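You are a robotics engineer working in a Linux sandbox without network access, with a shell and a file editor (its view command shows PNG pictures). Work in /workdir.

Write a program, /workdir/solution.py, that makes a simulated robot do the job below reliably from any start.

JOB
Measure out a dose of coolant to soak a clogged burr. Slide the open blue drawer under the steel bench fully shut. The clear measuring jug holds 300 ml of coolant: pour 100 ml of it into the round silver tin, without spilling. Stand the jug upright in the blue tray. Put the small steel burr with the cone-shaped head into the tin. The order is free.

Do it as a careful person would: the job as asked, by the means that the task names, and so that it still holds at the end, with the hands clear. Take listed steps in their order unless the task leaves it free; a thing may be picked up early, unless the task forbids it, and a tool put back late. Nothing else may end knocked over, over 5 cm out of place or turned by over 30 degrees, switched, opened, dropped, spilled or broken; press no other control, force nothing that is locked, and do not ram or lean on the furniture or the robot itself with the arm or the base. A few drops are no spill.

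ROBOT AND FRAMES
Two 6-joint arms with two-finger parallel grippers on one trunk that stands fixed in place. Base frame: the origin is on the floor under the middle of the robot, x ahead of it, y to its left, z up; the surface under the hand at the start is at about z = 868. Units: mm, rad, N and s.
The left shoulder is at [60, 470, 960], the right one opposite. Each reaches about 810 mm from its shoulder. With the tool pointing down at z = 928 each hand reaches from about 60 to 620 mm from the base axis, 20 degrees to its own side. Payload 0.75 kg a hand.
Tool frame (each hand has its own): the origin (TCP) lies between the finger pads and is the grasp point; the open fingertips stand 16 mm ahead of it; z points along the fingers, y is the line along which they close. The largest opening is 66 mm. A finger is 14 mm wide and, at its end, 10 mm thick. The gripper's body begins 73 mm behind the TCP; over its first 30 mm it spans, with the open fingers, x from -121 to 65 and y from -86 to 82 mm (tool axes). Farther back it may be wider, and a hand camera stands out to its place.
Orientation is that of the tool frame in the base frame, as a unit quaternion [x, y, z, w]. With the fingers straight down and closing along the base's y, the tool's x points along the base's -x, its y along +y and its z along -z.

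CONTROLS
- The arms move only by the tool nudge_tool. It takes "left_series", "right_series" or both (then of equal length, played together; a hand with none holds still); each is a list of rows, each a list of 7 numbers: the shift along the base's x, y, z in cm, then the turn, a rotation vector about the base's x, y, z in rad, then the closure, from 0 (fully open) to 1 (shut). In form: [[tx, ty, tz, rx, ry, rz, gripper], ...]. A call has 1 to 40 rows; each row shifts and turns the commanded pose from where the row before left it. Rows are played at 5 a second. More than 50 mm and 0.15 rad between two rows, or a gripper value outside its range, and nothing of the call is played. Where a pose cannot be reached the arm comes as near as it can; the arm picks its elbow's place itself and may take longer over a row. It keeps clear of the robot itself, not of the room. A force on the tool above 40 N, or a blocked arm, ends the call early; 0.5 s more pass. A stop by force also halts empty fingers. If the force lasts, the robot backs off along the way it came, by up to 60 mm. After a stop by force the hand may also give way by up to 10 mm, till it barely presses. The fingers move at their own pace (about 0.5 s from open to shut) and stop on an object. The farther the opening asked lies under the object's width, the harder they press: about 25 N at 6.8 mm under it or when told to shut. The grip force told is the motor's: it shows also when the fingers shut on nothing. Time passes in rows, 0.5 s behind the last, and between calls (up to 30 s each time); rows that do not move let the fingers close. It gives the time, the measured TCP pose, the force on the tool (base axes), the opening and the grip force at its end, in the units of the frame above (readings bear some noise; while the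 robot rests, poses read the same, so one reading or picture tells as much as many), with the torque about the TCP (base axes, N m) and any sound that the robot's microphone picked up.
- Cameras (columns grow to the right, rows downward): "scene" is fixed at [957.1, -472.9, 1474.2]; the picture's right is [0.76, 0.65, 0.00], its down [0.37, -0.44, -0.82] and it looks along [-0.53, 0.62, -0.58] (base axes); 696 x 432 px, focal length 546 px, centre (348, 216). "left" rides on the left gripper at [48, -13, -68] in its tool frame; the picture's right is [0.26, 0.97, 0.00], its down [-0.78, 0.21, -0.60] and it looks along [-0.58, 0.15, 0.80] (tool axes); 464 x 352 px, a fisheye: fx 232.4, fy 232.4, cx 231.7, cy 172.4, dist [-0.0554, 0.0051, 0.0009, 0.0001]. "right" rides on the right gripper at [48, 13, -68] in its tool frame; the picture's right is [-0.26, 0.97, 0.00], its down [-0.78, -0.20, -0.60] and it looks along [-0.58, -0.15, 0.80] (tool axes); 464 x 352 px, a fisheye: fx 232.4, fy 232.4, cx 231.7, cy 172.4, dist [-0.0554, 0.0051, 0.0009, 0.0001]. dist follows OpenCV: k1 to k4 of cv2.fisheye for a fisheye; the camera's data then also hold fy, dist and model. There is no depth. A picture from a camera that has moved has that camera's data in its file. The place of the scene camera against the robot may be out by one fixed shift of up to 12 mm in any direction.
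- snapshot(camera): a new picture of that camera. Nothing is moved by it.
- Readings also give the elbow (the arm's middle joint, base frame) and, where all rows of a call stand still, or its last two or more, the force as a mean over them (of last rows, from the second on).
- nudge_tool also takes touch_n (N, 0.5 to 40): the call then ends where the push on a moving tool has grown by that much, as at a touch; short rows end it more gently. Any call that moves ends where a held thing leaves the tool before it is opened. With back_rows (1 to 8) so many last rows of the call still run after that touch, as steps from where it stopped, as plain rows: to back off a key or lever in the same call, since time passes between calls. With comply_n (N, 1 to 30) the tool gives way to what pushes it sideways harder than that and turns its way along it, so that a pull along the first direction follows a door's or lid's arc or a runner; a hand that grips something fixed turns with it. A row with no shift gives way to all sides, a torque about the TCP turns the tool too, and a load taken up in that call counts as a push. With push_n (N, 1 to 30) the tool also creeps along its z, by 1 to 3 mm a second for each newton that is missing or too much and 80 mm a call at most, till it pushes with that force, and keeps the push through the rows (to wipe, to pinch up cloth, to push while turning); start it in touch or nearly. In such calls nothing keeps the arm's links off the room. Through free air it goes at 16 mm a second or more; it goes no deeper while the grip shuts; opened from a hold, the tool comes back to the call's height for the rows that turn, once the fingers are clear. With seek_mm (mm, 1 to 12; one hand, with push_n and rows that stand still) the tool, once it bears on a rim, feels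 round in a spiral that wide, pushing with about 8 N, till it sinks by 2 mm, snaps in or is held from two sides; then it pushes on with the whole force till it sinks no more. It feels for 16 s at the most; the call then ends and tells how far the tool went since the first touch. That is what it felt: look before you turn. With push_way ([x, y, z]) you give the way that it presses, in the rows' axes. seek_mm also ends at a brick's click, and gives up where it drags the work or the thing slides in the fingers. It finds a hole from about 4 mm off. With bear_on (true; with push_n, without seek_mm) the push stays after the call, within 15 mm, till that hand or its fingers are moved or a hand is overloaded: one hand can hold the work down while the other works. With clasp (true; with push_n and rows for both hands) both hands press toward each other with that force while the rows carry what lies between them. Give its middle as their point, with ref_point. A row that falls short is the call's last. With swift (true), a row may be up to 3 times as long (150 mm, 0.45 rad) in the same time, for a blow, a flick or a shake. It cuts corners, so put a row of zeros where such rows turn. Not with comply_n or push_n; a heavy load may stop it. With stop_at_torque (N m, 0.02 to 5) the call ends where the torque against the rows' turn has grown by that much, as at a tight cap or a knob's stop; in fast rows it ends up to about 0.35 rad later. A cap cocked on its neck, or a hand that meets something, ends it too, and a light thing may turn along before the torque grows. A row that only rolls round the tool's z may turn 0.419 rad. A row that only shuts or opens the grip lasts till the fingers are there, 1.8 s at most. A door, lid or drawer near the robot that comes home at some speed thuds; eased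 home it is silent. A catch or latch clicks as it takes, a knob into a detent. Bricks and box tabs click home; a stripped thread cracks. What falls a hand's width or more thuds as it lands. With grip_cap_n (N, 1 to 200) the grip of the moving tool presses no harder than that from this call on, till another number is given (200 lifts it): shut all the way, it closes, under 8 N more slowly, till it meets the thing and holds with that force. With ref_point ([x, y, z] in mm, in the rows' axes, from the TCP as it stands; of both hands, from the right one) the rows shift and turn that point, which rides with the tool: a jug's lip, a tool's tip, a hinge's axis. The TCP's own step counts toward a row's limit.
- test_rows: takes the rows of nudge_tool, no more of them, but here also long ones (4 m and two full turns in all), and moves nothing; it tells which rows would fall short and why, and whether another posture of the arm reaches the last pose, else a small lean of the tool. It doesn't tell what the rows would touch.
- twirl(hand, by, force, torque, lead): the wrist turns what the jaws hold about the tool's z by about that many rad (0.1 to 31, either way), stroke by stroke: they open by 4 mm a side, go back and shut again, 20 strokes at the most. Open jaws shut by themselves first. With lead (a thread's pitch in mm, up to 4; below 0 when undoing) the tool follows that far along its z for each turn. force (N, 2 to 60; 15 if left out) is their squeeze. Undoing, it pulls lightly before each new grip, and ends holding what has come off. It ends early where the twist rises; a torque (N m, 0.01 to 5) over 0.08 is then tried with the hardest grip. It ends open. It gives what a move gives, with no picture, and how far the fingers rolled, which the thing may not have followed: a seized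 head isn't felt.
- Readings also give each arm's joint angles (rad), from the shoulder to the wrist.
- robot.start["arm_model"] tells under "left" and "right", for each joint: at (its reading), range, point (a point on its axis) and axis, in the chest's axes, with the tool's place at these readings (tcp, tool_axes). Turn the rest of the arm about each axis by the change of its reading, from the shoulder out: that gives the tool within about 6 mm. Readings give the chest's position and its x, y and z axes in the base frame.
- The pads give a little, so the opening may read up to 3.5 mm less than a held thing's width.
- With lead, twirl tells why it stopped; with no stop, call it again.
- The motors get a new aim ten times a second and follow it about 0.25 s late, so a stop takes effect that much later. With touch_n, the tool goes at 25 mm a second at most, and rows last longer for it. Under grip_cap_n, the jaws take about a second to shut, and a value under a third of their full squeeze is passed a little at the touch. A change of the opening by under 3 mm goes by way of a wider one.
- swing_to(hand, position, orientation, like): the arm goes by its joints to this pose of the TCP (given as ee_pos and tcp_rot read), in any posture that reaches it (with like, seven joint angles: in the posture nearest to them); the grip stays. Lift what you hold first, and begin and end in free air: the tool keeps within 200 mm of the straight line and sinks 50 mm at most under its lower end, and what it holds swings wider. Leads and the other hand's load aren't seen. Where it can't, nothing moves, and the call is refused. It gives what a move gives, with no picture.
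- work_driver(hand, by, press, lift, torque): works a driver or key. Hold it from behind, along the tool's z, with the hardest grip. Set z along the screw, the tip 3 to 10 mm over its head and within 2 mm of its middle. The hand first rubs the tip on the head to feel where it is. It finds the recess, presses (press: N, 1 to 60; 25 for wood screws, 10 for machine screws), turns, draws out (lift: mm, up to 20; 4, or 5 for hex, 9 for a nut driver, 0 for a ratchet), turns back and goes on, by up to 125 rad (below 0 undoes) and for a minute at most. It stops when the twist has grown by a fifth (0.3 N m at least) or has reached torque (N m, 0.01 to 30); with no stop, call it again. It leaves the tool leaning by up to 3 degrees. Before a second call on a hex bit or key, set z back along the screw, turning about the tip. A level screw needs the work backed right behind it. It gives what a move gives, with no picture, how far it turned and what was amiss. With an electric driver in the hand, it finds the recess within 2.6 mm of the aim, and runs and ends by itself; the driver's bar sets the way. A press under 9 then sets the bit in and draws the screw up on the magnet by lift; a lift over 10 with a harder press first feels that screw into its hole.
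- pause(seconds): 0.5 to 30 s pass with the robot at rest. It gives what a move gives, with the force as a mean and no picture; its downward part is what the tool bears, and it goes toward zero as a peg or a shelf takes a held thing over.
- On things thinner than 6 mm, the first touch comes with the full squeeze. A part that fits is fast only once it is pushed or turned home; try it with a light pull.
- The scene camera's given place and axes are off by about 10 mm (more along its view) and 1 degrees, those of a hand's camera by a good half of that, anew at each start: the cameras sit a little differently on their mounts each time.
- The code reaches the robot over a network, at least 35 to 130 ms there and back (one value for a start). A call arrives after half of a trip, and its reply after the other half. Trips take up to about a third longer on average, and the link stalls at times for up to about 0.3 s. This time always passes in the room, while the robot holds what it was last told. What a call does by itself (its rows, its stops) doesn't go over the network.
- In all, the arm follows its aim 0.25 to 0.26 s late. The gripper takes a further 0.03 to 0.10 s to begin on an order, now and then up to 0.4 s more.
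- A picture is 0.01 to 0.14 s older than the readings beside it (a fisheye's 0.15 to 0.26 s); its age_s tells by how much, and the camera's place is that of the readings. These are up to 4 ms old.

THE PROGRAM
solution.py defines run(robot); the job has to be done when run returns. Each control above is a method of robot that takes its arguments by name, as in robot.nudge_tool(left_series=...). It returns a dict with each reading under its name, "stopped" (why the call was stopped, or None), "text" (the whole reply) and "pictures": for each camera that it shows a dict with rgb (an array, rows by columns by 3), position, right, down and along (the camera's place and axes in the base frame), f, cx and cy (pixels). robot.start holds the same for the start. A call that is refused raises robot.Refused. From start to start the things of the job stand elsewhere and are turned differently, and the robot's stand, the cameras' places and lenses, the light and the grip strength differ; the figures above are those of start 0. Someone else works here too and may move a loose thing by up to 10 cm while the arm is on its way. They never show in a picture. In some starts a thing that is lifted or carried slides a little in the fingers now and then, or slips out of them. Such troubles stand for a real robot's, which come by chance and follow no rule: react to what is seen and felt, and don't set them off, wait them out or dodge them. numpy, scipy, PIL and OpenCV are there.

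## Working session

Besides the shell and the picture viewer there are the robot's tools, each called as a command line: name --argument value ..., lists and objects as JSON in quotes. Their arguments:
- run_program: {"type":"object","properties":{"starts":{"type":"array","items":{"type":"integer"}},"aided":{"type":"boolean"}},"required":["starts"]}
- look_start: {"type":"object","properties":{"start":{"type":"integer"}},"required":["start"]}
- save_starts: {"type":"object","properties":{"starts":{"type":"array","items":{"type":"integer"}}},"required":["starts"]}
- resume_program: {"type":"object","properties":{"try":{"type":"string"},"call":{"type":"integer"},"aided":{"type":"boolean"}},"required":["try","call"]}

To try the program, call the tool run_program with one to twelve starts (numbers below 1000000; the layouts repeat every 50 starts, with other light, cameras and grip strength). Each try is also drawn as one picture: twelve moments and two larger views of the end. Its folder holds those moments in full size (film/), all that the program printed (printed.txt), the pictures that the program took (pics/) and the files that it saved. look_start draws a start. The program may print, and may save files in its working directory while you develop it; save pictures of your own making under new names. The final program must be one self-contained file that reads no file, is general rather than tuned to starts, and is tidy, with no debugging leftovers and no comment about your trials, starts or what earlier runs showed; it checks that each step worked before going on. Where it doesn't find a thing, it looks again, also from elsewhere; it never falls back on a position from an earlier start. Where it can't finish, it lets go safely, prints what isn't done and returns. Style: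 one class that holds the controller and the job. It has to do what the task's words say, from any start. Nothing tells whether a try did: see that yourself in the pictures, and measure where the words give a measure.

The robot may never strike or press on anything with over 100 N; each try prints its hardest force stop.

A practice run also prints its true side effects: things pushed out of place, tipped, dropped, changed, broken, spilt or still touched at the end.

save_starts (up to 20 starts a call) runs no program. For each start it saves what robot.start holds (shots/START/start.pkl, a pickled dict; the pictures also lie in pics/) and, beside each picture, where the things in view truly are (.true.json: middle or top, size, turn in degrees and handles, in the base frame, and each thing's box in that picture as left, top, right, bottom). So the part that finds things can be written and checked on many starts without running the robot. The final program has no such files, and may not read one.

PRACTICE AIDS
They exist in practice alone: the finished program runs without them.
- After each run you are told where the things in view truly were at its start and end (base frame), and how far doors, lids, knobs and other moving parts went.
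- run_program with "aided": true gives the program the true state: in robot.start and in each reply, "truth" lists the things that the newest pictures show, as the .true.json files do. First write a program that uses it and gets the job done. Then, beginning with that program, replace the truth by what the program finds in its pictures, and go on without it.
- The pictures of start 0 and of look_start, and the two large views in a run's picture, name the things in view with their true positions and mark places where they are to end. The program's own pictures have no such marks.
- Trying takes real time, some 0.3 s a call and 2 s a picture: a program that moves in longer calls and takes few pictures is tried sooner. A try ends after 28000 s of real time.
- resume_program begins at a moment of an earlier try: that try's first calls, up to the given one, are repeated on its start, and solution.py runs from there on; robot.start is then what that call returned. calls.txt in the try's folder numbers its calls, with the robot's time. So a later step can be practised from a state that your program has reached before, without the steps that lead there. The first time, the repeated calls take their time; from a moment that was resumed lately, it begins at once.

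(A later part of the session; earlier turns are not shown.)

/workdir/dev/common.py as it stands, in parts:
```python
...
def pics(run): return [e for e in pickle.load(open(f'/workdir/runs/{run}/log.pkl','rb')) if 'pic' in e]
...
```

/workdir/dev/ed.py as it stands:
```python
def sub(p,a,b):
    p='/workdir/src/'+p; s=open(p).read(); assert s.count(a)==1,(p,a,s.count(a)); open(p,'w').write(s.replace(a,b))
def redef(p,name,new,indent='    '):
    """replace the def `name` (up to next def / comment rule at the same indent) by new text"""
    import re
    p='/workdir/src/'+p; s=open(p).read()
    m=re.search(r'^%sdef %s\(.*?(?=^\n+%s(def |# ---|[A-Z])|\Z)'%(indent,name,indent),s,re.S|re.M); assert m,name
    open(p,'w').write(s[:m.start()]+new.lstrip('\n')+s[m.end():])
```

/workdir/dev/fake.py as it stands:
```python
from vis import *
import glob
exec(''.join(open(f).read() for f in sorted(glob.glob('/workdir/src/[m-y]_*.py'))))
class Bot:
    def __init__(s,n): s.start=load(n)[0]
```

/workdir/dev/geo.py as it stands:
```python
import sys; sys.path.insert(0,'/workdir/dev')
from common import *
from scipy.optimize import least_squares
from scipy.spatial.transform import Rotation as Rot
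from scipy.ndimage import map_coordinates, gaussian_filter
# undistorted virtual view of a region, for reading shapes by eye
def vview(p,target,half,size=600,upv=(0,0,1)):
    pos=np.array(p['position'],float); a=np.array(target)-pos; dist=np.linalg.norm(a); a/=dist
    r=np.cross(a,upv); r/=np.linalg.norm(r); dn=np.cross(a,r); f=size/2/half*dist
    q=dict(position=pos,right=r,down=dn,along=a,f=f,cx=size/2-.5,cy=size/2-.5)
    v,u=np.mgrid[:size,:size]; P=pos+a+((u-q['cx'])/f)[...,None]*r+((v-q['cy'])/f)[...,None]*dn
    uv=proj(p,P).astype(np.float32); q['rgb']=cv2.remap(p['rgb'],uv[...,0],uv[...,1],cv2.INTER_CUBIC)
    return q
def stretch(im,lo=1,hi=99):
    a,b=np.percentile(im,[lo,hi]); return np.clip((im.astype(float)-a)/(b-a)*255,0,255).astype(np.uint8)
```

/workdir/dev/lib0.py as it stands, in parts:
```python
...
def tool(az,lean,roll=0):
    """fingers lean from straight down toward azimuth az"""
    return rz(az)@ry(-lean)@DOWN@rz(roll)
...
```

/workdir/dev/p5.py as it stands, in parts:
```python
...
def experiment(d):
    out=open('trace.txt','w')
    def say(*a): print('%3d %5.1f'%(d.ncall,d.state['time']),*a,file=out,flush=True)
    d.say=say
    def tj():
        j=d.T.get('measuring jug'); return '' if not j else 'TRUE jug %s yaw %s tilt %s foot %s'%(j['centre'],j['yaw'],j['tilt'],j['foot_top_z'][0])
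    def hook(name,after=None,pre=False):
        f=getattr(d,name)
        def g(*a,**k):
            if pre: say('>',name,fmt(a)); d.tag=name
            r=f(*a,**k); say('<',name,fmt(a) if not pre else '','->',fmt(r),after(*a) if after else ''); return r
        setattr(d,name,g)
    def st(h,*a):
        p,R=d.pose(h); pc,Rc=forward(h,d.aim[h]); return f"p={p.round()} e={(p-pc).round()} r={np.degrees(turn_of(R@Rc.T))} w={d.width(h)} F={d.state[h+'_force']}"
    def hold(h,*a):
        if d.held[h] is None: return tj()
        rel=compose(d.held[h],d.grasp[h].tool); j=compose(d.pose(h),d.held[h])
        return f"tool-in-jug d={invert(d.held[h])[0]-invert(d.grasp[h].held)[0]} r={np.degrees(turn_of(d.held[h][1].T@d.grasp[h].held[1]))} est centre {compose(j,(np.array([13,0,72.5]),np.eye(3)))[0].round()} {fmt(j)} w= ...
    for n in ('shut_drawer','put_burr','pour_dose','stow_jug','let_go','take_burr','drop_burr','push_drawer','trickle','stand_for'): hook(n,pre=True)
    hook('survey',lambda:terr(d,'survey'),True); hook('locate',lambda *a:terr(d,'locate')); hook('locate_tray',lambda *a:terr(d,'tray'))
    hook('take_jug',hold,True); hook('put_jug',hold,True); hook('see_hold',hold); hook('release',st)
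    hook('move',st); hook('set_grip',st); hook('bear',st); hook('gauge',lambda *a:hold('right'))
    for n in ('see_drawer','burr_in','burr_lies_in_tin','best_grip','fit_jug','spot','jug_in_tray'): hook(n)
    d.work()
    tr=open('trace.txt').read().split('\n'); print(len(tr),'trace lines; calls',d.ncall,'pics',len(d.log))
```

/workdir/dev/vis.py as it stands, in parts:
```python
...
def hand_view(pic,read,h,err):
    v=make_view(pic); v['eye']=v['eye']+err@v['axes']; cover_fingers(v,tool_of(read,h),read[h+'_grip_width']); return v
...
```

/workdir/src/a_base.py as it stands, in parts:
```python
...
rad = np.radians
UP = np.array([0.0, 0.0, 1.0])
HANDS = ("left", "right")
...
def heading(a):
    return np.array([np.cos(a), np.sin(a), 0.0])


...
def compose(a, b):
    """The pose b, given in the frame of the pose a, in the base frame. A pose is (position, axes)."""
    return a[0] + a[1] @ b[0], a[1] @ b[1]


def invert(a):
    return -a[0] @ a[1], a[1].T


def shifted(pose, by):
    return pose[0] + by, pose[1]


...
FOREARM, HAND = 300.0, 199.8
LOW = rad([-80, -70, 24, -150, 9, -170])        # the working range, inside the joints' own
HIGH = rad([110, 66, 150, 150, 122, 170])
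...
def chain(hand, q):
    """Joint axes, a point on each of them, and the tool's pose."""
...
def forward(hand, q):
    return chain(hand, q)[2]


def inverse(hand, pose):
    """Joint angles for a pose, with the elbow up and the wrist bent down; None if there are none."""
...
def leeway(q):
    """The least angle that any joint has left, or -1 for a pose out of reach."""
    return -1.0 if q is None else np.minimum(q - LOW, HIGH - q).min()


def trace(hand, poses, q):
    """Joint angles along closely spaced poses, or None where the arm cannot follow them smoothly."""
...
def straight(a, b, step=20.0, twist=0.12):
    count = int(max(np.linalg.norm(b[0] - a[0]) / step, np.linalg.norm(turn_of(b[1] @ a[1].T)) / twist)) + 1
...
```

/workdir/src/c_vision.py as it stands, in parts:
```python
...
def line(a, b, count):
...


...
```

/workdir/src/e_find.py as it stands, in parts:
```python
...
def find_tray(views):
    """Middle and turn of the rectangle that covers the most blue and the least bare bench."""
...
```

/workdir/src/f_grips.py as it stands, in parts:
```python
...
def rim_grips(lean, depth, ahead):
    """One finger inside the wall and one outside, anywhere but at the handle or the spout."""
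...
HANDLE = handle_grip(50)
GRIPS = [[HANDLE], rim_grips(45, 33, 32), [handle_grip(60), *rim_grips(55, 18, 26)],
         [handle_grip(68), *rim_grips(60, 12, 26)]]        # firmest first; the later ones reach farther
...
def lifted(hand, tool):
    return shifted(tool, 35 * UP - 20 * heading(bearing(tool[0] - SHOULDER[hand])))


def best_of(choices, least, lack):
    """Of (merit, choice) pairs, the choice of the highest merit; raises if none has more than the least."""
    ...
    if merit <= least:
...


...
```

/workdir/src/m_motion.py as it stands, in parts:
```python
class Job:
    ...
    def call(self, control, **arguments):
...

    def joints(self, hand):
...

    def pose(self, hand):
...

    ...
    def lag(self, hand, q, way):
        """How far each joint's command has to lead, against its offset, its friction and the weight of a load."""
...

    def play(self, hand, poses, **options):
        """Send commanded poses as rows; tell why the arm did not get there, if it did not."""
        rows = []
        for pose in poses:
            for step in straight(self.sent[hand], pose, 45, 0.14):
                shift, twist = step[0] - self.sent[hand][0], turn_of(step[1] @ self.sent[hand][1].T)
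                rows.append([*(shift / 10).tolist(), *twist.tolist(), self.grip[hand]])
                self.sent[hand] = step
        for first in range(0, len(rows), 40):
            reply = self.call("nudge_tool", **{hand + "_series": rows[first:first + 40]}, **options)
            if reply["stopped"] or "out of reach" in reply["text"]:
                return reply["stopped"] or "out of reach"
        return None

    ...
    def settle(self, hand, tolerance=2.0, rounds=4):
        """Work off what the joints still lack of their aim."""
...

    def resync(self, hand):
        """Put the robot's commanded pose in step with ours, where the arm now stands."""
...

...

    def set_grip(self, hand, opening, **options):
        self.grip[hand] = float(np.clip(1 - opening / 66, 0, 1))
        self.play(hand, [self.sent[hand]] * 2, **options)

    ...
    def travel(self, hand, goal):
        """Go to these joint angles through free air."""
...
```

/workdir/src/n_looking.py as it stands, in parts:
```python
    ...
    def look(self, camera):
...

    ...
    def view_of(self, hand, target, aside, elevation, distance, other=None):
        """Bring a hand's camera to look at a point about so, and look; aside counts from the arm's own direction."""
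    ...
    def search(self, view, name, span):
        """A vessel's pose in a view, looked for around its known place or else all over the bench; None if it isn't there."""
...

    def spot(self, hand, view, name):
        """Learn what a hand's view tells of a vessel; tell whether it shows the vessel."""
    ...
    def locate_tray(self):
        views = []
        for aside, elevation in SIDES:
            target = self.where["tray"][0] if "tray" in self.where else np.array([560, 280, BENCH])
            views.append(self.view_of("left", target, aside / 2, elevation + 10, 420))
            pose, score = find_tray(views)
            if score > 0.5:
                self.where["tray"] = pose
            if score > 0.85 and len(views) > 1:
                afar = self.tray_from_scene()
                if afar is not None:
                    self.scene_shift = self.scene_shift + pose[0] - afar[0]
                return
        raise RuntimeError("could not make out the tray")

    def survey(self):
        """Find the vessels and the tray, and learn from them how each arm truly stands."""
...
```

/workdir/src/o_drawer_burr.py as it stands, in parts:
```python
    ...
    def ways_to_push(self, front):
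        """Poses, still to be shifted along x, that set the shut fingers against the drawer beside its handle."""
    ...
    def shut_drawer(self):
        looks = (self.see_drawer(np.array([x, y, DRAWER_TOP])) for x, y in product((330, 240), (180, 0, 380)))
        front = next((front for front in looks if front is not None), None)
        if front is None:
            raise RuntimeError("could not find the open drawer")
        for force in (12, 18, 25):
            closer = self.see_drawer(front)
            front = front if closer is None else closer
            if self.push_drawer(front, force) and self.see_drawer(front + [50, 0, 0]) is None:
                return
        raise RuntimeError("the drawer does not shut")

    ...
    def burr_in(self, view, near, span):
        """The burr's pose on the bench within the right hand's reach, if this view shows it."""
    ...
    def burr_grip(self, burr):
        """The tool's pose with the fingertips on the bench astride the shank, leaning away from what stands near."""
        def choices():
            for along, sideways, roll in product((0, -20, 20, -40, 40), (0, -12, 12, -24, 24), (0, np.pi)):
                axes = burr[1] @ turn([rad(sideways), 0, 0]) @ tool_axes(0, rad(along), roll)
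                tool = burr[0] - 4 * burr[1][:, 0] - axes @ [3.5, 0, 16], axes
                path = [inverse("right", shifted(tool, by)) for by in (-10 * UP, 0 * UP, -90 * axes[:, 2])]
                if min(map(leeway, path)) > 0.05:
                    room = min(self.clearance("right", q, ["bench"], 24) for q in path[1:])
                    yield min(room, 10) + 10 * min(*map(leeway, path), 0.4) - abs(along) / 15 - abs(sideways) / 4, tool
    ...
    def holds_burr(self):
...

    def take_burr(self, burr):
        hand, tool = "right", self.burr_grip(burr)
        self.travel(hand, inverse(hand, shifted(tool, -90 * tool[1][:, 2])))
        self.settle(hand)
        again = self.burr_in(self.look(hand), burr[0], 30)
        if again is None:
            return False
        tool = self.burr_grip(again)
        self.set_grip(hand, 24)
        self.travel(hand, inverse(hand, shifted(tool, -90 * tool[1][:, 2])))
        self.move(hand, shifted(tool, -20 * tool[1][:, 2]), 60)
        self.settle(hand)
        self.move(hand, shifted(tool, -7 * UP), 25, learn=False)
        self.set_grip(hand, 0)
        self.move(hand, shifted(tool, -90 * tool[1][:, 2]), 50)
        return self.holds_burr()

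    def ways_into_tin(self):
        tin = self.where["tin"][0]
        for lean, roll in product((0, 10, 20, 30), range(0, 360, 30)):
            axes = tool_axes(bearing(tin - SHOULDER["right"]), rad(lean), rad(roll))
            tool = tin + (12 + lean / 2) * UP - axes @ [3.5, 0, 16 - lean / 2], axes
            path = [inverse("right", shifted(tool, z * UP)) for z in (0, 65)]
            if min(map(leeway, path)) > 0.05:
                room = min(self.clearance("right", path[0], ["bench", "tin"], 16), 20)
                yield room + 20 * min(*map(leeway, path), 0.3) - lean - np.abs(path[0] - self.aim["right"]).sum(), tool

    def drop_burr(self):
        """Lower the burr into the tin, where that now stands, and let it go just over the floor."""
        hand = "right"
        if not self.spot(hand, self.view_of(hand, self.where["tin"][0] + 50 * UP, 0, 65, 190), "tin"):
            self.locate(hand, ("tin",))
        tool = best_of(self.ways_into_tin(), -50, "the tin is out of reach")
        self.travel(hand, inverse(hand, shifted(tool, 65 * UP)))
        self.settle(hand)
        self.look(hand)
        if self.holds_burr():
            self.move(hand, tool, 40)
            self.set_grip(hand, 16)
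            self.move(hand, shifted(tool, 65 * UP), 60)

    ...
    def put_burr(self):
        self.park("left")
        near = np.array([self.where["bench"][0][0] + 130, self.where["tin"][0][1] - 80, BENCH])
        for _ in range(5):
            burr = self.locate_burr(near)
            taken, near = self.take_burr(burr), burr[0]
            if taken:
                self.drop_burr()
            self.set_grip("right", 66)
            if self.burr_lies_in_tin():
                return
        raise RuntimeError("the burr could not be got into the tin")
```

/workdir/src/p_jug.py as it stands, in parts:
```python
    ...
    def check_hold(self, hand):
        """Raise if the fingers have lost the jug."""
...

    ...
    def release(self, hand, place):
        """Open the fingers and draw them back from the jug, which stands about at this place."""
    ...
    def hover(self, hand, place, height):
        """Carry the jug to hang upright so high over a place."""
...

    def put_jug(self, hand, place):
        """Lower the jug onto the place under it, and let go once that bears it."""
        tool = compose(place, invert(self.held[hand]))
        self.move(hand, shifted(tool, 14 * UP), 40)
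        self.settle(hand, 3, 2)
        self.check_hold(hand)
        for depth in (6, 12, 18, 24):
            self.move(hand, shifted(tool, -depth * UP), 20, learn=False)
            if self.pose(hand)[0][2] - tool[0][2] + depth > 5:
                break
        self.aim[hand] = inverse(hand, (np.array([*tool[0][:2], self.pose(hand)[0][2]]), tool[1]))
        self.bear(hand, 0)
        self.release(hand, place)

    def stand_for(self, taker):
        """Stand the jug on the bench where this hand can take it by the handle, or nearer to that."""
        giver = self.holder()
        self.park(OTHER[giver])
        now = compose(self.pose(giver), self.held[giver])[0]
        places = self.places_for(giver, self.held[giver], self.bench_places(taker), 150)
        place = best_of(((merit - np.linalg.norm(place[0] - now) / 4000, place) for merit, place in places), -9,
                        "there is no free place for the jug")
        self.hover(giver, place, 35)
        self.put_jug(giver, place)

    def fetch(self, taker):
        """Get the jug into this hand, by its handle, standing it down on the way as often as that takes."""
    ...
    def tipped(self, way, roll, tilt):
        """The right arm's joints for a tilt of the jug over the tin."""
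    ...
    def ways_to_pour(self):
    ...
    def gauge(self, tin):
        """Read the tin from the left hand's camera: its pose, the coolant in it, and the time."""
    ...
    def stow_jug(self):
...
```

View /workdir/dev/a.png

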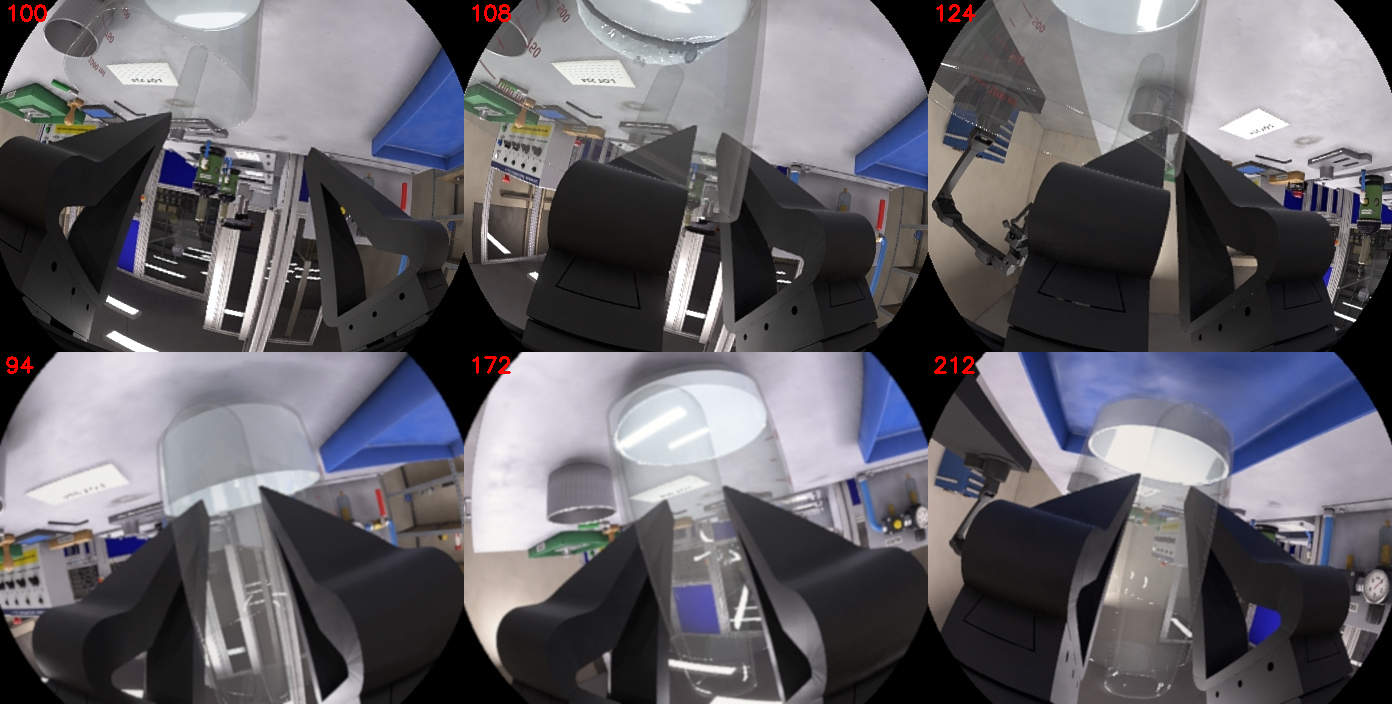

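```bash
cd /workdir/dev; cat > f1.py <<'E'
from vis import *
np.set_printoptions(precision=2)
for run in ('014_start7','014_start8','013_start3','012_start25','012_start26'):
  for h in HANDS:
    rows=[];W=[]
    for e in pics(run):
        r=e['read']; q=np.delete(r[h+'_joint angles'],2); L,P,tool=chain(h,q)
        tau=(np.cross(L,tool[0]-P)@np.array(r[h+'_force']))/1000+L@np.array(r[h+'_wrist_torque'])
        if e['cam']==h and e['held'][h] is None: rows.append(tau); W.append(e['way'][h])
    rows=np.array(rows);W=np.array(W)
    if len(rows): print(run,h[0],len(rows),'max',np.abs(rows).max(0),'fric',-(rows*W).sum(0)/(W*W).sum(0))
E
python f1.py; sed -i 's/^LOW = rad(\[-80, -70, 24,/LOW = rad([-80, -70, 38,/' ../src/a_base.py; python g3.py | cut -c1-150 | grep -v -E "^[0-9]+ [RL]0h e0.[23].*POUR 7./[048] .*TRAY l \[0. 0.\]"
```

```text
014_start7 l 67 max [3.96 4.5  6.7  0.96 5.17 0.11] fric [ 0.14 -0.04  2.89 -0.06  0.31  0.  ]
014_start7 r 12 max [2.68 3.73 5.73 0.75 4.39 0.08] fric [-0.12  0.46  3.72  0.   -0.87  0.03]
014_start8 l 30 max [2.69 4.13 7.09 0.94 5.95 0.12] fric [-0.02 -0.04  4.91 -0.22 -0.08  0.02]
014_start8 r 13 max [4.8  4.22 7.37 0.71 6.22 0.08] fric [ 0.23 -0.59  4.29  0.08 -1.68  0.03]
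013_start3 l 8 max [2.39 4.53 5.34 0.73 4.88 0.1 ] fric [-0.7   0.69  3.87 -0.14  1.17  0.  ]
013_start3 r 18 max [2.38 4.   5.75 0.85 3.99 0.05] fric [ 0.25  1.37  2.81 -0.24 -0.23  0.02]
012_start25 l 12 max [4.88 3.23 5.52 0.73 5.55 0.1 ] fric [ 0.94 -0.01  3.33  0.15 -1.41  0.  ]
012_start25 r 22 max [4.85 3.11 6.52 1.26 4.85 0.12] fric [ 0.89  0.33  3.92  0.06 -2.06  0.01]
012_start26 l 12 max [5.36 2.99 6.48 0.74 6.16 0.18] fric [ 0.57 -0.02  4.17  0.12 -0.42  0.01]
012_start26 r 22 max [5.27 3.56 7.13 1.3  5.33 0.15] fric [ 0.77  0.33  3.73  0.01 -2.2   0.01]
0 R0h e0.06 | POUR 74/20 m0.53 | put(80,-20) m0.72 n150 | L0h e0.30 | TRAY l [0. 0.] m0.70 4s
1 R1r e0.20 | put(80,-80) m0.70 n150 | R0h e0.30 | POUR 75/0 m0.72 | put(110,-80) m0.74 n74 | L0h e0.30 | TRAY l [0. 0.] m0.70 9s
3 R2r e0.30 | put(140,-140) m0.82 n150 | R0h e0.30 | POUR 75/8 m0.65 | put(110,-50) m0.71 n132 | L0h e0.30 | TRAY l [0. 0.] m0.70 7s
4 R0h e0.09 | POUR 75/4 m0.68 | put(110,-80) m0.73 n119 | L0h e0.30 | TRAY l [0. 0.] m0.70 5s
6 R3r e0.06 | put(140,-260) m0.63 n150 | R0h e0.30 | POUR 75/16 m0.55 | put(110,70) m0.70 n81 | L0h e0.30 | TRAY l [0. 0.] m0.70 7s
8 R1r e0.05 | put(80,-50) m0.77 n98 | R0h e0.30 | POUR 75/12 m0.61 | put(110,-50) m0.73 n150 | L0h e0.30 | TRAY l [0. 0.] m0.70 11s
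9 R3r e0.14 | put(80,-170) m0.48 n150 | R0h e0.20 | POUR 74/20 m0.53 | put(110,-50) m0.72 n89 | L0h e0.30 | TRAY l [0. 0.] m0.70 7s
10 R3r e0.12 | put(140,-260) m0.71 n150 | R0h e0.30 | POUR 75/8 m0.64 | put(140,70) m0.70 n145 | L0h e0.30 | TRAY l [0. 0.] m0.70 9s
11 R2r e0.30 | put(80,-140) m0.51 n150 | R0h e0.30 | POUR 75/8 m0.65 | put(110,-50) m0.72 n97 | L0h e0.30 | TRAY l [0. 0.] m0.70 10s
12 R0h e0.30 | POUR 75/16 m0.57 | put(140,-20) m0.73 n123 | L0h e0.30 | TRAY l [0. 0.] m0.70 5s
13 EXC RuntimeError('the jug is out of reach') 1s
16 R1r e0.25 | put(140,-260) m0.70 n150 | R0h e0.30 | POUR 75/0 m0.72 | put(170,10) m0.73 n132 | L0h e0.30 | TRAY l [0. 0.] m0.70 10s
19 EXC RuntimeError('the jug is out of reach') 1s
20 R0h e0.29 | POUR 74/12 m0.59 | put(110,-50) m0.73 n79 | L0h e0.30 | TRAY l [0. 0.] m0.70 4s
23 R0h e0.30 | POUR 75/12 m0.61 | put(80,-80) m0.74 n150 | L0h e0.30 | TRAY l [0. 0.] m0.70 3s
24 R3r e0.04 | put(80,10) m0.80 n150 | R0h e0.30 | POUR 75/8 m0.65 | put(110,-50) m0.73 n112 | L0h e0.30 | TRAY l [ 0. 20.] m0.62 4s
25 R0h e0.13 | POUR 75/8 m0.65 | put(110,-50) m0.73 n68 | L0h e0.30 | TRAY l [0. 0.] m0.70 2s
26 L0h e0.21 | put(110,-20) m0.79 n122 | R0h e0.30 | POUR 75/12 m0.61 | put(80,-50) m0.73 n74 | L0h e0.30 | TRAY l [0. 0.] m0.70 5s
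27 R1r e0.30 | put(110,-140) m0.83 n150 | R0h e0.30 | POUR 75/4 m0.68 | put(80,-110) m0.71 n84 | L0h e0.30 | TRAY l [0. 0.] m0.70 8s
28 R0h e0.30 | POUR 75/20 m0.53 | put(110,-50) m0.73 n61 | L0h e0.30 | TRAY l [0. 0.] m0.70 3s
29 L0h e0.29 | put(80,-20) m0.78 n138 | R0h e0.30 | POUR 75/24 m0.49 | put(110,-50) m0.72 n79 | L0h e0.30 | TRAY l [0. 0.] m0.70 6s
30 L0h e0.20 | put(170,40) m0.79 n150 | R0h e0.30 | POUR 75/16 m0.57 | put(110,-80) m0.74 n150 | L0h e0.30 | TRAY l [0. 0.] m0.70 8s
31 L1r e0.30 | put(80,70) m0.65 n146 | R0h e0.24 | POUR 75/12 m0.61 | put(140,-20) m0.73 n150 | L0h e0.30 | TRAY l [0. 0.] m0.70 10s
32 R0h e0.30 | POUR 75/24 m0.49 | put(110,-50) m0.71 n80 | L0h e0.30 | TRAY l [0. 0.] m0.70 3s
34 R1r e0.30 | put(80,-80) m0.73 n150 | R0h e0.30 | POUR 74/0 m0.72 | put(80,-110) m0.73 n150 | L0h e0.30 | TRAY l [0. 0.] m0.70 7s
36 R3h e0.16 | put(110,-20) m0.79 n150 | R0h e0.30 | POUR 74/4 m0.68 | put(110,-50) m0.72 n82 | L0h e0.30 | TRAY l [0. 0.] m0.70 6s
37 L0h e0.10 | put(170,-20) m0.78 n150 | R0h e0.30 | POUR 75/0 m0.72 | put(140,-50) m0.73 n150 | L0h e0.30 | TRAY l [0. 0.] m0.70 6s
38 R1r e0.30 | put(80,-200) m0.69 n150 | R0h e0.30 | POUR 74/12 m0.61 | put(110,-80) m0.73 n150 | L0h e0.30 | TRAY l [0. 0.] m0.70 8s
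39 R1r e0.30 | put(80,-230) m0.76 n150 | R0h e0.30 | POUR 74/8 m0.64 | put(110,-80) m0.72 n150 | L0h e0.30 | TRAY l [0. 0.] m0.70 9s
```

```bash
cd /workdir/dev; cat > f1.py <<'E'
from vis import *
np.set_printoptions(precision=2)
allr=[]
for run in ('014_start7','014_start8','013_start3','012_start25','012_start26'):
  for h in HANDS:
    rows=[];W=[]
    for e in pics(run):
        r=e['read']; q=np.delete(r[h+'_joint angles'],2); L,P,tool=chain(h,q); F=np.array(r[h+'_force'])
        tau=(np.cross(L,P[3]-P)@F)[:3]/1000
        if e['cam']==h and e['held'][h] is None and e['way'][h].any(): rows.append(tau); W.append(e['way'][h][:3]); allr.append([*np.degrees(q[1:3]),*e['way'][h][1:3],*tau[1:3],np.linalg.norm(F),*r[h+'_wrist_torque']])
    rows=np.array(rows);W=np.array(W)
    if len(rows): print(run,h[0],len(rows),'max',np.abs(rows).max(0),'fit',np.linalg.lstsq(np.c_[W,np.ones(len(W))],rows,rcond=None)[0].T.ravel())
A=np.array(allr); A=A[np.argsort(A[:,1])]
print(np.unique(A[:40].round(1),axis=0)[:28])
E
python f1.py
```

```text
014_start7 l 67 max [1.1  3.46 2.63] fit [-0.33  0.15  0.15  0.08 -0.2  -2.13 -0.03  0.54 -0.73 -0.17 -1.35 -0.14]
014_start7 r 12 max [0.69 3.96 2.38] fit [-0.19  0.01  0.07 -0.06  0.07 -2.45 -0.04  0.6   0.28 -0.   -1.66 -0.2 ]
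014_start8 l 30 max [0.83 4.17 2.88] fit [-0.24  0.01 -0.04  0.06 -0.1  -2.43  0.02  0.6  -0.16 -0.26 -2.12  0.19]
014_start8 r 13 max [0.64 4.16 1.99] fit [-0.29  0.04  0.04 -0.07  0.16 -2.94 -0.26  0.81  0.09 -0.47 -1.55  0.2 ]
013_start3 l 8 max [0.72 5.31 2.37] fit [-0.31 -0.06 -0.15  0.12 -0.74 -3.07 -0.63  0.88 -0.55 -0.29 -1.94  0.21]
013_start3 r 18 max [0.61 4.35 2.57] fit [-0.31 -0.06 -0.11 -0.04  0.02 -2.52 -0.17  0.61  0.19 -0.31 -1.47  0.21]
012_start25 l 12 max [0.56 3.75 2.07] fit [-0.17 -0.27 -0.31  0.1  -0.23 -2.67 -0.2   0.57  0.27  0.1  -0.97 -0.27]
012_start25 r 22 max [0.88 2.77 2.54] fit [-0.31 -0.03 -0.01 -0.03  0.05 -2.14 -0.14  0.31 -0.01 -0.01 -2.01  0.04]
012_start26 l 12 max [0.43 4.08 1.96] fit [-0.09  0.07 -0.08 -0.08 -0.2  -2.84 -0.04  0.45 -0.16  0.01 -1.31 -0.42]
012_start26 r 22 max [0.87 3.02 2.35] fit [-0.15  0.07 -0.02 -0.01 -0.01 -2.46 -0.15  0.46 -0.01  0.09 -1.66 -0.16]
[[ 0.2 53.2 -1.  -1.   3.2  2.1  7.6  0.2 -0.2  0. ]
 [13.5 47.7  1.  -1.  -1.2  1.9 26.7 -0.1 -0.5 -0. ]
 [13.5 47.9  1.  -1.  -1.4  1.9 27.3 -0.  -0.3 -0. ]
 [13.6 47.6  1.  -1.  -1.   2.1 27.5 -0.1 -0.5 -0. ]
 [17.9 46.7 -1.  -1.   4.   2.2  7.2  0.   0.1  0.1]
 [23.3 49.1  1.  -1.  -1.2  2.2 27.9  0.1 -0.4  0.2]
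 [26.6 51.7 -1.   1.   3.2 -1.5 30.2  0.4  0.3  0. ]
 [27.2 52.2  1.  -1.  -2.2  1.7 27.2  0.1 -0.4 -0.1]
 [27.8 49.3 -1.   1.   4.2 -1.2 33.6  0.3  0.2  0. ]
 [28.4 50.1  1.  -1.  -1.4  1.9 26.6  0.3 -0.   0.3]
 [28.8 47.8 -1.   1.   4.1 -1.2 34.5  0.3  0.2 -0. ]
 [28.9 47.5 -1.  -1.   3.5  2.2  8.3 -0.3 -0.1 -0.1]
 [29.5 53.2  1.  -1.  -2.3  1.8 27.7  0.1  0.2 -0.1]
 [29.6 49.8  1.  -1.  -1.9  1.9 28.5  0.2 -0.2 -0.1]
 [31.6 51.4  1.  -1.  -2.6  1.3 24.9  0.4  0.2 -0.3]
 [32.4 53.1 -0.   0.8  1.4 -1.9 24.3  0.2  0.3  0.2]
 [33.9 47.3  1.  -1.  -2.8  1.4 29.4  0.4  0.1 -0.2]
 [34.4 52.7 -1.  -1.   3.8  1.8  6.6  0.   0.1 -0. ]
 [34.6 38.8  1.  -1.  -1.9  1.1 28.1  0.  -0.2  0.3]
 [35.4 50.7 -1.   1.   3.5 -1.1 28.6  0.2  0.1 -0.3]
 [35.7 52.9  1.   1.  -2.3 -1.9  8.4  0.1 -0.1  0.2]
 [35.9 36.1  1.  -1.  -2.2  0.9 30.8  0.  -0.2  0.3]
 [35.9 52.1  1.   1.  -1.9 -1.1  3.6  0.  -0.2  0.3]
 [36.  50.9 -1.   1.   4.1 -1.1 31.5  0.2  0.1 -0.2]
 [36.6 38.1  1.  -1.  -1.4  1.3 29.  -0.3  0.  -0.2]
 [36.9 52.2  1.   1.  -1.4  0.3  9.5  0.  -0.3  0.3]
 [38.1 32.8  1.  -1.  -2.1 -0.5  9.1  0.1  0.1  0.1]
 [38.2 43.3  1.  -1.  -1.6  1.4 26.3 -0.  -0.3 -0.3]]
```

```bash
cd /workdir/dev; python - <<'E'
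from ed import *
sub('a_base.py','LOW = rad([-80, -70, 38,','LOW = rad([-80, -70, 24,')
sub('a_base.py','''    """The least angle that any joint has left, or -1 for a pose out of reach."""
    return -1.0 if q is None else np.minimum(q - LOW, HIGH - q).min()
''','''    """The least angle that any joint has left, a stretched elbow's counting less; -1 for a pose out of reach."""
    return -1.0 if q is None else np.minimum((q - LOW) * [1, 1, 0.55, 1, 1, 1], HIGH - q).min()


def drag(q, way):
    """The force in N that the robot reads from the friction of shoulder and elbow, when they slide these ways."""
    return abs(2.8 * way[1] - 3.6 * way[2] - 0.6) / (0.6 * np.sin(q[2] / 2 - 0.1))
''')
redef('m_motion.py','follow','''
    def follow(self, hand, path, speed=100.0, learn=True):
        """Lead the joints through a list of angles, at a speed of the tool in mm/s."""
        knots = np.array([self.aim[hand], *path])
        poses = [forward(hand, q) for q in knots]
        length = np.cumsum([0] + [max(np.linalg.norm(b[0] - a[0]), 220 * np.abs(v - u).max(), 1e-3)
                                  for a, b, u, v in zip(poses, poses[1:], knots, knots[1:])])
        t = np.linspace(0, 1, int(length[-1] / (0.2 * speed) * 1.25) + 2)
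        eased = length[-1] * (t - 0.1 * np.sin(2 * np.pi * t))
        dense = np.array([np.interp(eased, length, column) for column in knots.T]).T
        way, steps = self.way[hand], []
        for last, q in zip([self.joints(hand), *dense[1:]], dense[1:]):
            way = np.clip(way + (q - last) / rad(0.2), -1, 1)
            if drag(q, way) < 34 - self.weight[hand]:
                steps.append((q, way))
            else:       # their friction together would stop the arm: shoulder and elbow take turns, the lifting one first
                lifting, lowering = np.eye(6)[[1, 2] if way[1] < 0 else [2, 1]]
                steps += [(q - lowering * (q - last), way * (1 - lowering))] * 2 + [(q, way * (1 - lifting))] * 2
        stopped = self.play(hand, [forward(hand, q + self.bias[hand] + self.lag(hand, q, way)) for q, way in steps])
        self.aim[hand], self.way[hand] = steps[-1]
        if stopped:
            self.resync(hand)
        elif learn:
            self.bias[hand] = self.bias[hand] + np.clip(knots[-1] - self.joints(hand), -0.03, 0.03)
        return stopped
''')
sub('m_motion.py','def play(self, hand, poses, **options):','def play(self, hand, poses):')
sub('m_motion.py','rows[first:first + 40]}, **options)','rows[first:first + 40]})')
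redef('m_motion.py','move','''
    def move(self, hand, pose, speed=100.0, learn=True):
        """Move the tool along a straight line."""
        path = trace(hand, straight(forward(hand, self.aim[hand]), pose), self.aim[hand])
        if path is None:
            raise RuntimeError("a pose is out of the arm's reach")
        return self.follow(hand, path, speed, learn)

    def feel(self, hand, way, farthest, behind, speed):
        """Go on by short steps till the tool stays so far behind its aim; tell whether it has met something so."""
        start, origin = forward(hand, self.aim[hand]), self.pose(hand)[0]
        for gone in range(4, farthest, 4):
            if self.move(hand, shifted(start, gone * way), speed, learn=False):
                return True
            if gone - (self.pose(hand)[0] - origin) @ way > behind:
                return True
        return False

    def ease_off(self, hand):
        """Take the place where the arm has come to rest as its aim, so that it presses no longer."""
        self.aim[hand], self.way[hand] = self.joints(hand), np.zeros(6)
        self.follow(hand, [self.aim[hand]], learn=False)
''')
sub('m_motion.py','def set_grip(self, hand, opening, **options):','def set_grip(self, hand, opening):')
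sub('m_motion.py','[self.sent[hand]] * 2, **options)','[self.sent[hand]] * 2)')
redef('o_drawer_burr.py','push_drawer','''
    def push_drawer(self, front, firmly):
        """Ease the drawer in; tell whether it has come to a stop."""
        hand, tool = "left", best_of(self.ways_to_push(front), 0, "the hand cannot get at the drawer")
        ready, nearly = (shifted(tool, [x, 0, 0]) for x in (front[0] - 35, self.where["bench"][0][0] - 20))
        self.set_grip(hand, 0)
        self.travel(hand, inverse(hand, shifted(ready, 110 * UP)))
        self.move(hand, ready, 80)
        self.settle(hand, 4)
        self.move(hand, nearly, 20, learn=False)
        home = self.feel(hand, heading(0), 70, firmly, 5)
        self.move(hand, ready, 60, learn=False)
        self.move(hand, shifted(ready, 110 * UP))
        self.set_grip(hand, 66)
        return home
''')
sub('o_drawer_burr.py','for force in (12, 18, 25):','for firmly in (6, 9, 12):')
sub('o_drawer_burr.py','push_drawer(front, force)','push_drawer(front, firmly)')
sub('o_drawer_burr.py','burr[0] - 4 * burr[1][:, 0]','burr[0] - 7 * burr[1][:, 0]')
redef('o_drawer_burr.py','take_burr','''
    def take_burr(self, burr):
        """Pick the burr up; give where it lies in the tool frame, or None if the hand has not got it."""
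        hand, tool = "right", self.burr_grip(burr)
        self.travel(hand, inverse(hand, shifted(tool, -90 * tool[1][:, 2])))
        self.settle(hand)
        burr = self.burr_in(self.look(hand), burr[0], 30)
        if burr is None:
            return None
        tool = self.burr_grip(burr)
        self.set_grip(hand, 24)
        self.travel(hand, inverse(hand, shifted(tool, -90 * tool[1][:, 2])))
        self.move(hand, shifted(tool, 35 * UP), 60)
        self.move(hand, shifted(tool, 12 * UP), 30)
        self.settle(hand, 2.5, 2)
        self.feel(hand, -UP, 32, 4.5, 15)
        self.ease_off(hand)
        self.set_grip(hand, 0)
        self.move(hand, shifted(tool, 25 * UP), 40)
        self.move(hand, shifted(tool, -90 * tool[1][:, 2]), 60)
        return (burr[0] + 4 * UP - tool[0]) @ tool[1] if self.holds_burr() else None
''')
sub('o_drawer_burr.py','def ways_into_tin(self):','def ways_into_tin(self, burr):')
sub('o_drawer_burr.py','tool = tin + (12 + lean / 2) * UP - axes @ [3.5, 0, 16 - lean / 2], axes','tool = tin + (18 + lean / 2) * UP - axes @ (burr - [0, 0, lean / 2]), axes')
sub('o_drawer_burr.py','def drop_burr(self):','def drop_burr(self, burr):')
sub('o_drawer_burr.py','self.ways_into_tin()','self.ways_into_tin(burr)')
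sub('o_drawer_burr.py','''            if taken:
                self.drop_burr()''','''            if taken is not None:
                self.drop_burr(taken)''')
sub('f_grips.py','rim_grips(45, 33, 32)','rim_grips(45, 33, 26)')
redef('p_jug.py','put_jug','''
    def put_jug(self, hand, place):
        """Lower the jug onto the place under it, and let go once that bears it."""
        tool = compose(place, invert(self.held[hand]))
        self.move(hand, shifted(tool, 22 * UP), 40)
        self.check_hold(hand)
        self.feel(hand, -UP, 60, 6, 20)
        self.weight[hand] = 0.0
        self.ease_off(hand)
        self.release(hand, place)
''')
sub('p_jug.py','self.hover(giver, place, 35)','self.hover(giver, place, 45)')
sub('f_grips.py','35 * UP - 20 * heading','45 * UP - 20 * heading')
sub('n_looking.py','if score > 0.85 and len(views) > 1:','if score > 0.7 and len(views) > 1:')
E
python - <<'E'
from fake import *
for run in ('014_start7','014_start8'):
    L=[e for e in pics(run) if e['cam']=='left']; L=L[-10:-5]
    V=[hand_view(e['pic'],e['read'],'left',e['mount']['left']) for e in L]
    print([('%.2f'%find_tray(V[:k])[1],find_tray(V[:k])[0][0][:2]) for k in (1,2,3,5)])
E
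cat > p6.py <<'E'
_e=experiment
def experiment(d):
    def work():
        d.survey(); d.where['bench']=(np.array([d.T['left bench drawer']['handles'][0][0]+88,0,880.]),np.eye(3))
        d.fetch('right'); h='right'
        tin=d.where['tin'][0]; way,roll=best_of(d.ways_to_pour(),-1,'x'); d.say('WAY',np.degrees(way),np.degrees(roll))
        d.travel(h,d.tipped(way,roll,40)); d.settle(h,3,2)
        view=d.view_of('left',tin+60*UP,25,38,280,d.tipped(way,roll,72)); d.spot('left',view,'tin'); seen=d.search(view,'tin',30)
        d.tag='pour'; d.look('right')
        def tilt(): return np.degrees(np.arccos(compose(d.pose(h),d.held[h])[1][2,2]))
        now=40; peak=57+7*roll
        for k in range(12):
            d.follow(h,[d.tipped(way,roll,t) for t in np.linspace(now,peak-5,4)[1:]],40)
            d.follow(h,[d.tipped(way,roll,peak)],20,learn=False)
            d.call('pause',seconds=2.5); got=tilt(); d.tag='flow'; a=d.gauge(seen)[0]; tt=d.T['measuring jug']['tilt']
            now=peak-6; d.follow(h,[d.tipped(way,roll,now)],30,learn=False); d.tag='rest'; r=[]
            for s in range(3 if k<4 else 2):
                r.append(d.gauge(seen)[0]); d.call('pause',seconds=1.2)
            d.say('DIP %.1f got %.1f true %s flow %.1f rest'%(peak,got,tt,a or 0),np.array([x or 0 for x in r]))
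            d.poured=v=r[-1] or 0
            if v>97: break
            peak+=2 if v<5 else min((100-v)*0.7+1,40)/21
        d.look('right')
        d.follow(h,[d.tipped(way,roll,t) for t in np.linspace(now,40,4)[1:]],40); d.look('right')
        d.stow_jug()
    d.work=work; _e(d)
E
cd ..; dev/build.sh dev/dbg.py dev/p5.py dev/p6.py
```

```text
[('0.72', array([590., 280.])), ('0.77', array([590., 280.])), ('0.79', array([590., 280.])), ('0.80', array([590., 280.]))]
[('0.69', array([730., 320.])), ('0.74', array([720., 330.])), ('0.75', array([710., 330.])), ('0.75', array([710., 320.]))]
1501 solution.py
```

run_program --starts '[7,8,1,10]' --aided true

```text
start 7: the program ran to its end; ended at 262 s after 143 calls; force stops 0; side effects: none; picture: runs/015_start7/film.png
truly, at the start (base frame, mm): left bench drawer middle [441.0, 200.0, 780.0], slid to 60.0 (shut 0.0, open 360.0); measuring jug middle [564.0, -36.0, 952.0], turned -167.0 degrees; offcut tin middle [492.0, -226.0, 905.0], turned -5.0 degrees; raw tray top [584.0, 293.0, 884.0], turned -86.0 degrees; cone burr middle [463.0, -300.0, 885.0], turned -90.0 degrees; hex key middle [390.0, 70.0, 751.0], turned -90.0 degrees; blue parts tray middle [584.0, 293.0, 900.0], turned -86.0 degrees
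truly, at the end (base frame, mm): left bench drawer middle [441.0, 200.0, 780.0], slid to 60.0 (shut 0.0, open 360.0); measuring jug middle [600.0, 296.0, 956.0], turned 94.0 degrees; offcut tin middle [492.0, -226.0, 905.0], turned -5.0 degrees; raw tray top [584.0, 293.0, 884.0], turned -87.0 degrees; cone burr middle [463.0, -300.0, 885.0], turned -90.0 degrees; blue parts tray middle [584.0, 293.0, 900.0], turned -87.0 degrees; plug gauge middle [670.0, -475.0, 887.0], turned -70.0 degrees; right bench drawer middle [501.0, -660.0, 780.0], slid to 0.0 (shut 0.0, open 360.0)
truly, parts that move: left bench drawer slides from 0 (shut) to 360 (open) mm: 60 at the start, 60 to 60 on the way, 60 at the end; right bench drawer slides from 0 (shut) to 360 (open) mm: 0 at the start, 0 to 0 on the way, 0 at the end; near spindle switch turns from 0 (shut) to 80 (open) degrees: 0 at the start, 0 to 0 on the way, 0 at the end; bleed button slides from 0 (shut) to 4 (open) mm: -0 at the start, -0 to -0 on the way, -0 at the end; main air valve turns from 0 (shut) to 90 (open) degrees: 0 at the start, 0 to 0 on the way, 0 at the end; pressure knob turns from 0 (shut) to 160 (open) degrees: 120 at the start, 120 to 120 on the way, 120 at the end
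119 trace lines; calls 143 pics 42

start 8: the program ran to its end; ended at 98 s after 47 calls; force stops 4, the hardest at 40 N; side effects: jug is still touched; picture: runs/015_start8/film.png
truly, at the start (base frame, mm): left bench drawer middle [491.0, 200.0, 780.0], slid to 60.0 (shut 0.0, open 360.0); measuring jug middle [539.0, -49.0, 952.0], turned -15.0 degrees; offcut tin middle [539.0, -221.0, 905.0], turned 81.0 degrees; raw tray top [688.0, 347.0, 884.0], turned -174.0 degrees; cone burr middle [513.0, -300.0, 885.0], turned -90.0 degrees; hex key middle [440.0, 70.0, 751.0], turned -90.0 degrees
truly, at the end (base frame, mm): left bench drawer middle [491.0, 200.0, 780.0], slid to 60.0 (shut 0.0, open 360.0); measuring jug middle [553.0, -58.0, 962.0], turned -12.0 degrees; offcut tin middle [539.0, -221.0, 905.0], turned 81.0 degrees; raw tray top [688.0, 347.0, 884.0], turned -174.0 degrees; cone burr middle [513.0, -300.0, 885.0], turned -90.0 degrees; index card middle [715.0, -220.0, 881.0], turned -96.0 degrees; hex key middle [440.0, 70.0, 751.0], turned -90.0 degrees; spanner middle [550.0, 180.0, 754.0], turned 6.0 degrees; spanner middle [550.0, 240.0, 754.0], turned 4.0 degrees; blue parts tray middle [688.0, 347.0, 900.0], turned -174.0 degrees
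truly, parts that move: left bench drawer slides from 0 (shut) to 360 (open) mm: 60 at the start, 60 to 60 on the way, 60 at the end
STOPPED 38 nudge_tool stopped in row 8 (left hand): the force on the tool passed its limit at 40 N (the readings are from after the stop); the commanded pose is now the measured one
STOPPED 42 nudge_tool stopped in row 4 (left hand): the force on the tool passed its limit at 40 N (the readings are from after the stop); the commanded pose is now the measured one
STOPPED 44 nudge_tool stopped in row 15 (left hand): the force on the tool passed its limit at 40 N (the readings are from after the stop); the commanded pose is now the measured one
STOPPED 46 nudge_tool stopped in row 19 (left hand): the force on the tool passed its limit at 40 N (the readings are from after the stop); the commanded pose is now the measured one
Traceback (most recent call last):
  File "solution.py", line 1436, in run
    try: experiment(d)
         ~~~~~~~~~~^^^
  File "solution.py", line 1501, in experiment
    d.work=work; _e(d)
                 ~~^^^
  File "solution.py", line 1474, in experiment
    d.work()
    ~~~~~~^^
  File "solution.py", line 1480, in work
    d.fetch('right'); h='right'
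    ~~~~~~~^^^^^^^^^
  File "solution.py", line 1264, in fetch
    self.stand_for(taker)
    ~~~~~~~~~~~~~~^^^^^^^
  File "solution.py", line 1461, in g
    r=f(*a,**k); say('<',name,fmt(a) if not pre else '','->',fmt(r),after(*a) if after else ''); return r
  File "solution.py", line 1255, in stand_for
    self.hover(giver, place, 45)
    ~~~~~~~~~~^^^^^^^^^^^^^^^^^^
  File "solution.py", line 1234, in hover
    self.travel(hand, inverse(hand, compose(shifted(place, height * UP), invert(self.held[hand]))))
    ~~~~~~~~~~~^^^^^^^^^^^^^^^^^^^^^^^^^^^^^^^^^^^^^^^^^^^^^^^^^^^^^^^^^^^^^^^^^^^^^^^^^^^^^^^^^^^^
  File "solution.py", line 817, in travel
    raise RuntimeError(f"the {hand} arm found no free way")
RuntimeError: the left arm found no free way

start 1: the program ran to its end; ended at 293 s after 165 calls; force stops 2, the hardest at 40 N; side effects: none; picture: runs/015_start1/film.png
truly, at the start (base frame, mm): left bench drawer middle [441.0, 150.0, 780.0], slid to 60.0 (shut 0.0, open 360.0); measuring jug middle [629.0, -96.0, 952.0], turned -2.0 degrees; offcut tin middle [413.0, -264.0, 905.0], turned 173.0 degrees; raw tray top [519.0, 183.0, 884.0], turned 161.0 degrees; cone burr middle [463.0, -350.0, 885.0], turned -90.0 degrees; blue parts tray middle [519.0, 183.0, 900.0], turned 161.0 degrees; hex key middle [390.0, 20.0, 751.0], turned -90.0 degrees
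truly, at the end (base frame, mm): left bench drawer middle [441.0, 150.0, 780.0], slid to 60.0 (shut 0.0, open 360.0); measuring jug middle [422.0, 228.0, 956.0], turned -124.0 degrees; offcut tin middle [413.0, -264.0, 905.0], turned 173.0 degrees; raw tray top [519.0, 183.0, 884.0], turned 161.0 degrees; cone burr middle [463.0, -350.0, 885.0], turned -90.0 degrees; blue parts tray middle [519.0, 183.0, 900.0], turned 161.0 degrees; plug gauge middle [670.0, -525.0, 887.0], turned -70.0 degrees
truly, parts that move: left bench drawer slides from 0 (shut) to 360 (open) mm: 60 at the start, 60 to 60 on the way, 60 at the end; right bench drawer slides from 0 (shut) to 360 (open) mm: 0 at the start, 0 to 0 on the way, 0 at the end
STOPPED 34 nudge_tool stopped in row 19 (right hand): the force on the tool passed its limit at 40 N (the readings are from after the stop); the commanded pose is now the measured one
STOPPED 138 nudge_tool stopped in row 4 (right hand): the force on the tool passed its limit at 40 N (the readings are from after the stop); the commanded pose is now the measured one
131 trace lines; calls 165 pics 47

start 10: the program ran to its end; ended at 106 s after 44 calls; force stops 4, the hardest at 40 N; side effects: jug is still touched; picture: runs/015_start10/film.png
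truly, at the start (base frame, mm): left bench drawer middle [441.0, 250.0, 780.0], slid to 60.0 (shut 0.0, open 360.0); measuring jug middle [622.0, 3.0, 952.0], turned 12.0 degrees; offcut tin middle [433.0, -99.0, 905.0], turned -2.0 degrees; raw tray top [545.0, 379.0, 884.0], turned 149.0 degrees; cone burr middle [463.0, -250.0, 885.0], turned -90.0 degrees; blue parts tray middle [545.0, 379.0, 900.0], turned 149.0 degrees; hex key middle [390.0, 120.0, 751.0], turned -90.0 degrees
truly, at the end (base frame, mm): left bench drawer middle [441.0, 250.0, 780.0], slid to 60.0 (shut 0.0, open 360.0); measuring jug middle [642.0, 18.0, 959.0], turned 26.0 degrees; offcut tin middle [433.0, -99.0, 905.0], turned -2.0 degrees; raw tray top [545.0, 379.0, 884.0], turned 149.0 degrees; cone burr middle [463.0, -250.0, 885.0], turned -90.0 degrees; index card middle [665.0, -170.0, 881.0], turned -96.0 degrees; blue parts tray middle [545.0, 379.0, 900.0], turned 149.0 degrees; raw casting middle [925.0, -150.0, 903.0], turned -82.0 degrees
truly, parts that move: left bench drawer slides from 0 (shut) to 360 (open) mm: 60 at the start, 60 to 60 on the way, 60 at the end; right bench drawer slides from 0 (shut) to 360 (open) mm: 0 at the start, 0 to 0 on the way, 0 at the end
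STOPPED 35 nudge_tool stopped in row 12 (right hand): the force on the tool passed its limit at 40 N (the readings are from after the stop); the commanded pose is now the measured one
STOPPED 39 nudge_tool stopped in row 4 (right hand): the force on the tool passed its limit at 40 N (the readings are from after the stop); the commanded pose is now the measured one
STOPPED 41 nudge_tool stopped in row 15 (right hand): the force on the tool passed its limit at 40 N (the readings are from after the stop); the commanded pose is now the measured one
STOPPED 43 nudge_tool stopped in row 8 (right hand): the force on the tool passed its limit at 40 N (the readings are from after the stop); the commanded pose is now the measured one
Traceback (most recent call last):
  File "solution.py", line 1436, in run
    try: experiment(d)
         ~~~~~~~~~~^^^
  File "solution.py", line 1501, in experiment
    d.work=work; _e(d)
                 ~~^^^
  File "solution.py", line 1474, in experiment
    d.work()
    ~~~~~~^^
  File "solution.py", line 1480, in work
    d.fetch('right'); h='right'
    ~~~~~~~^^^^^^^^^
  File "solution.py", line 1264, in fetch
    self.stand_for(taker)
    ~~~~~~~~~~~~~~^^^^^^^
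  File "solution.py", line 1461, in g
    r=f(*a,**k); say('<',name,fmt(a) if not pre else '','->',fmt(r),after(*a) if after else ''); return r
  File "solution.py", line 1255, in stand_for
    self.hover(giver, place, 45)
    ~~~~~~~~~~^^^^^^^^^^^^^^^^^^
  File "solution.py", line 1234, in hover
    self.travel(hand, inverse(hand, compose(shifted(place, height * UP), invert(self.held[hand]))))
    ~~~~~~~~~~~^^^^^^^^^^^^^^^^^^^^^^^^^^^^^^^^^^^^^^^^^^^^^^^^^^^^^^^^^^^^^^^^^^^^^^^^^^^^^^^^^^^^
  File "solution.py", line 817, in travel
    raise RuntimeError(f"the {hand} arm found no free way")
RuntimeError: the right arm found no free way
```

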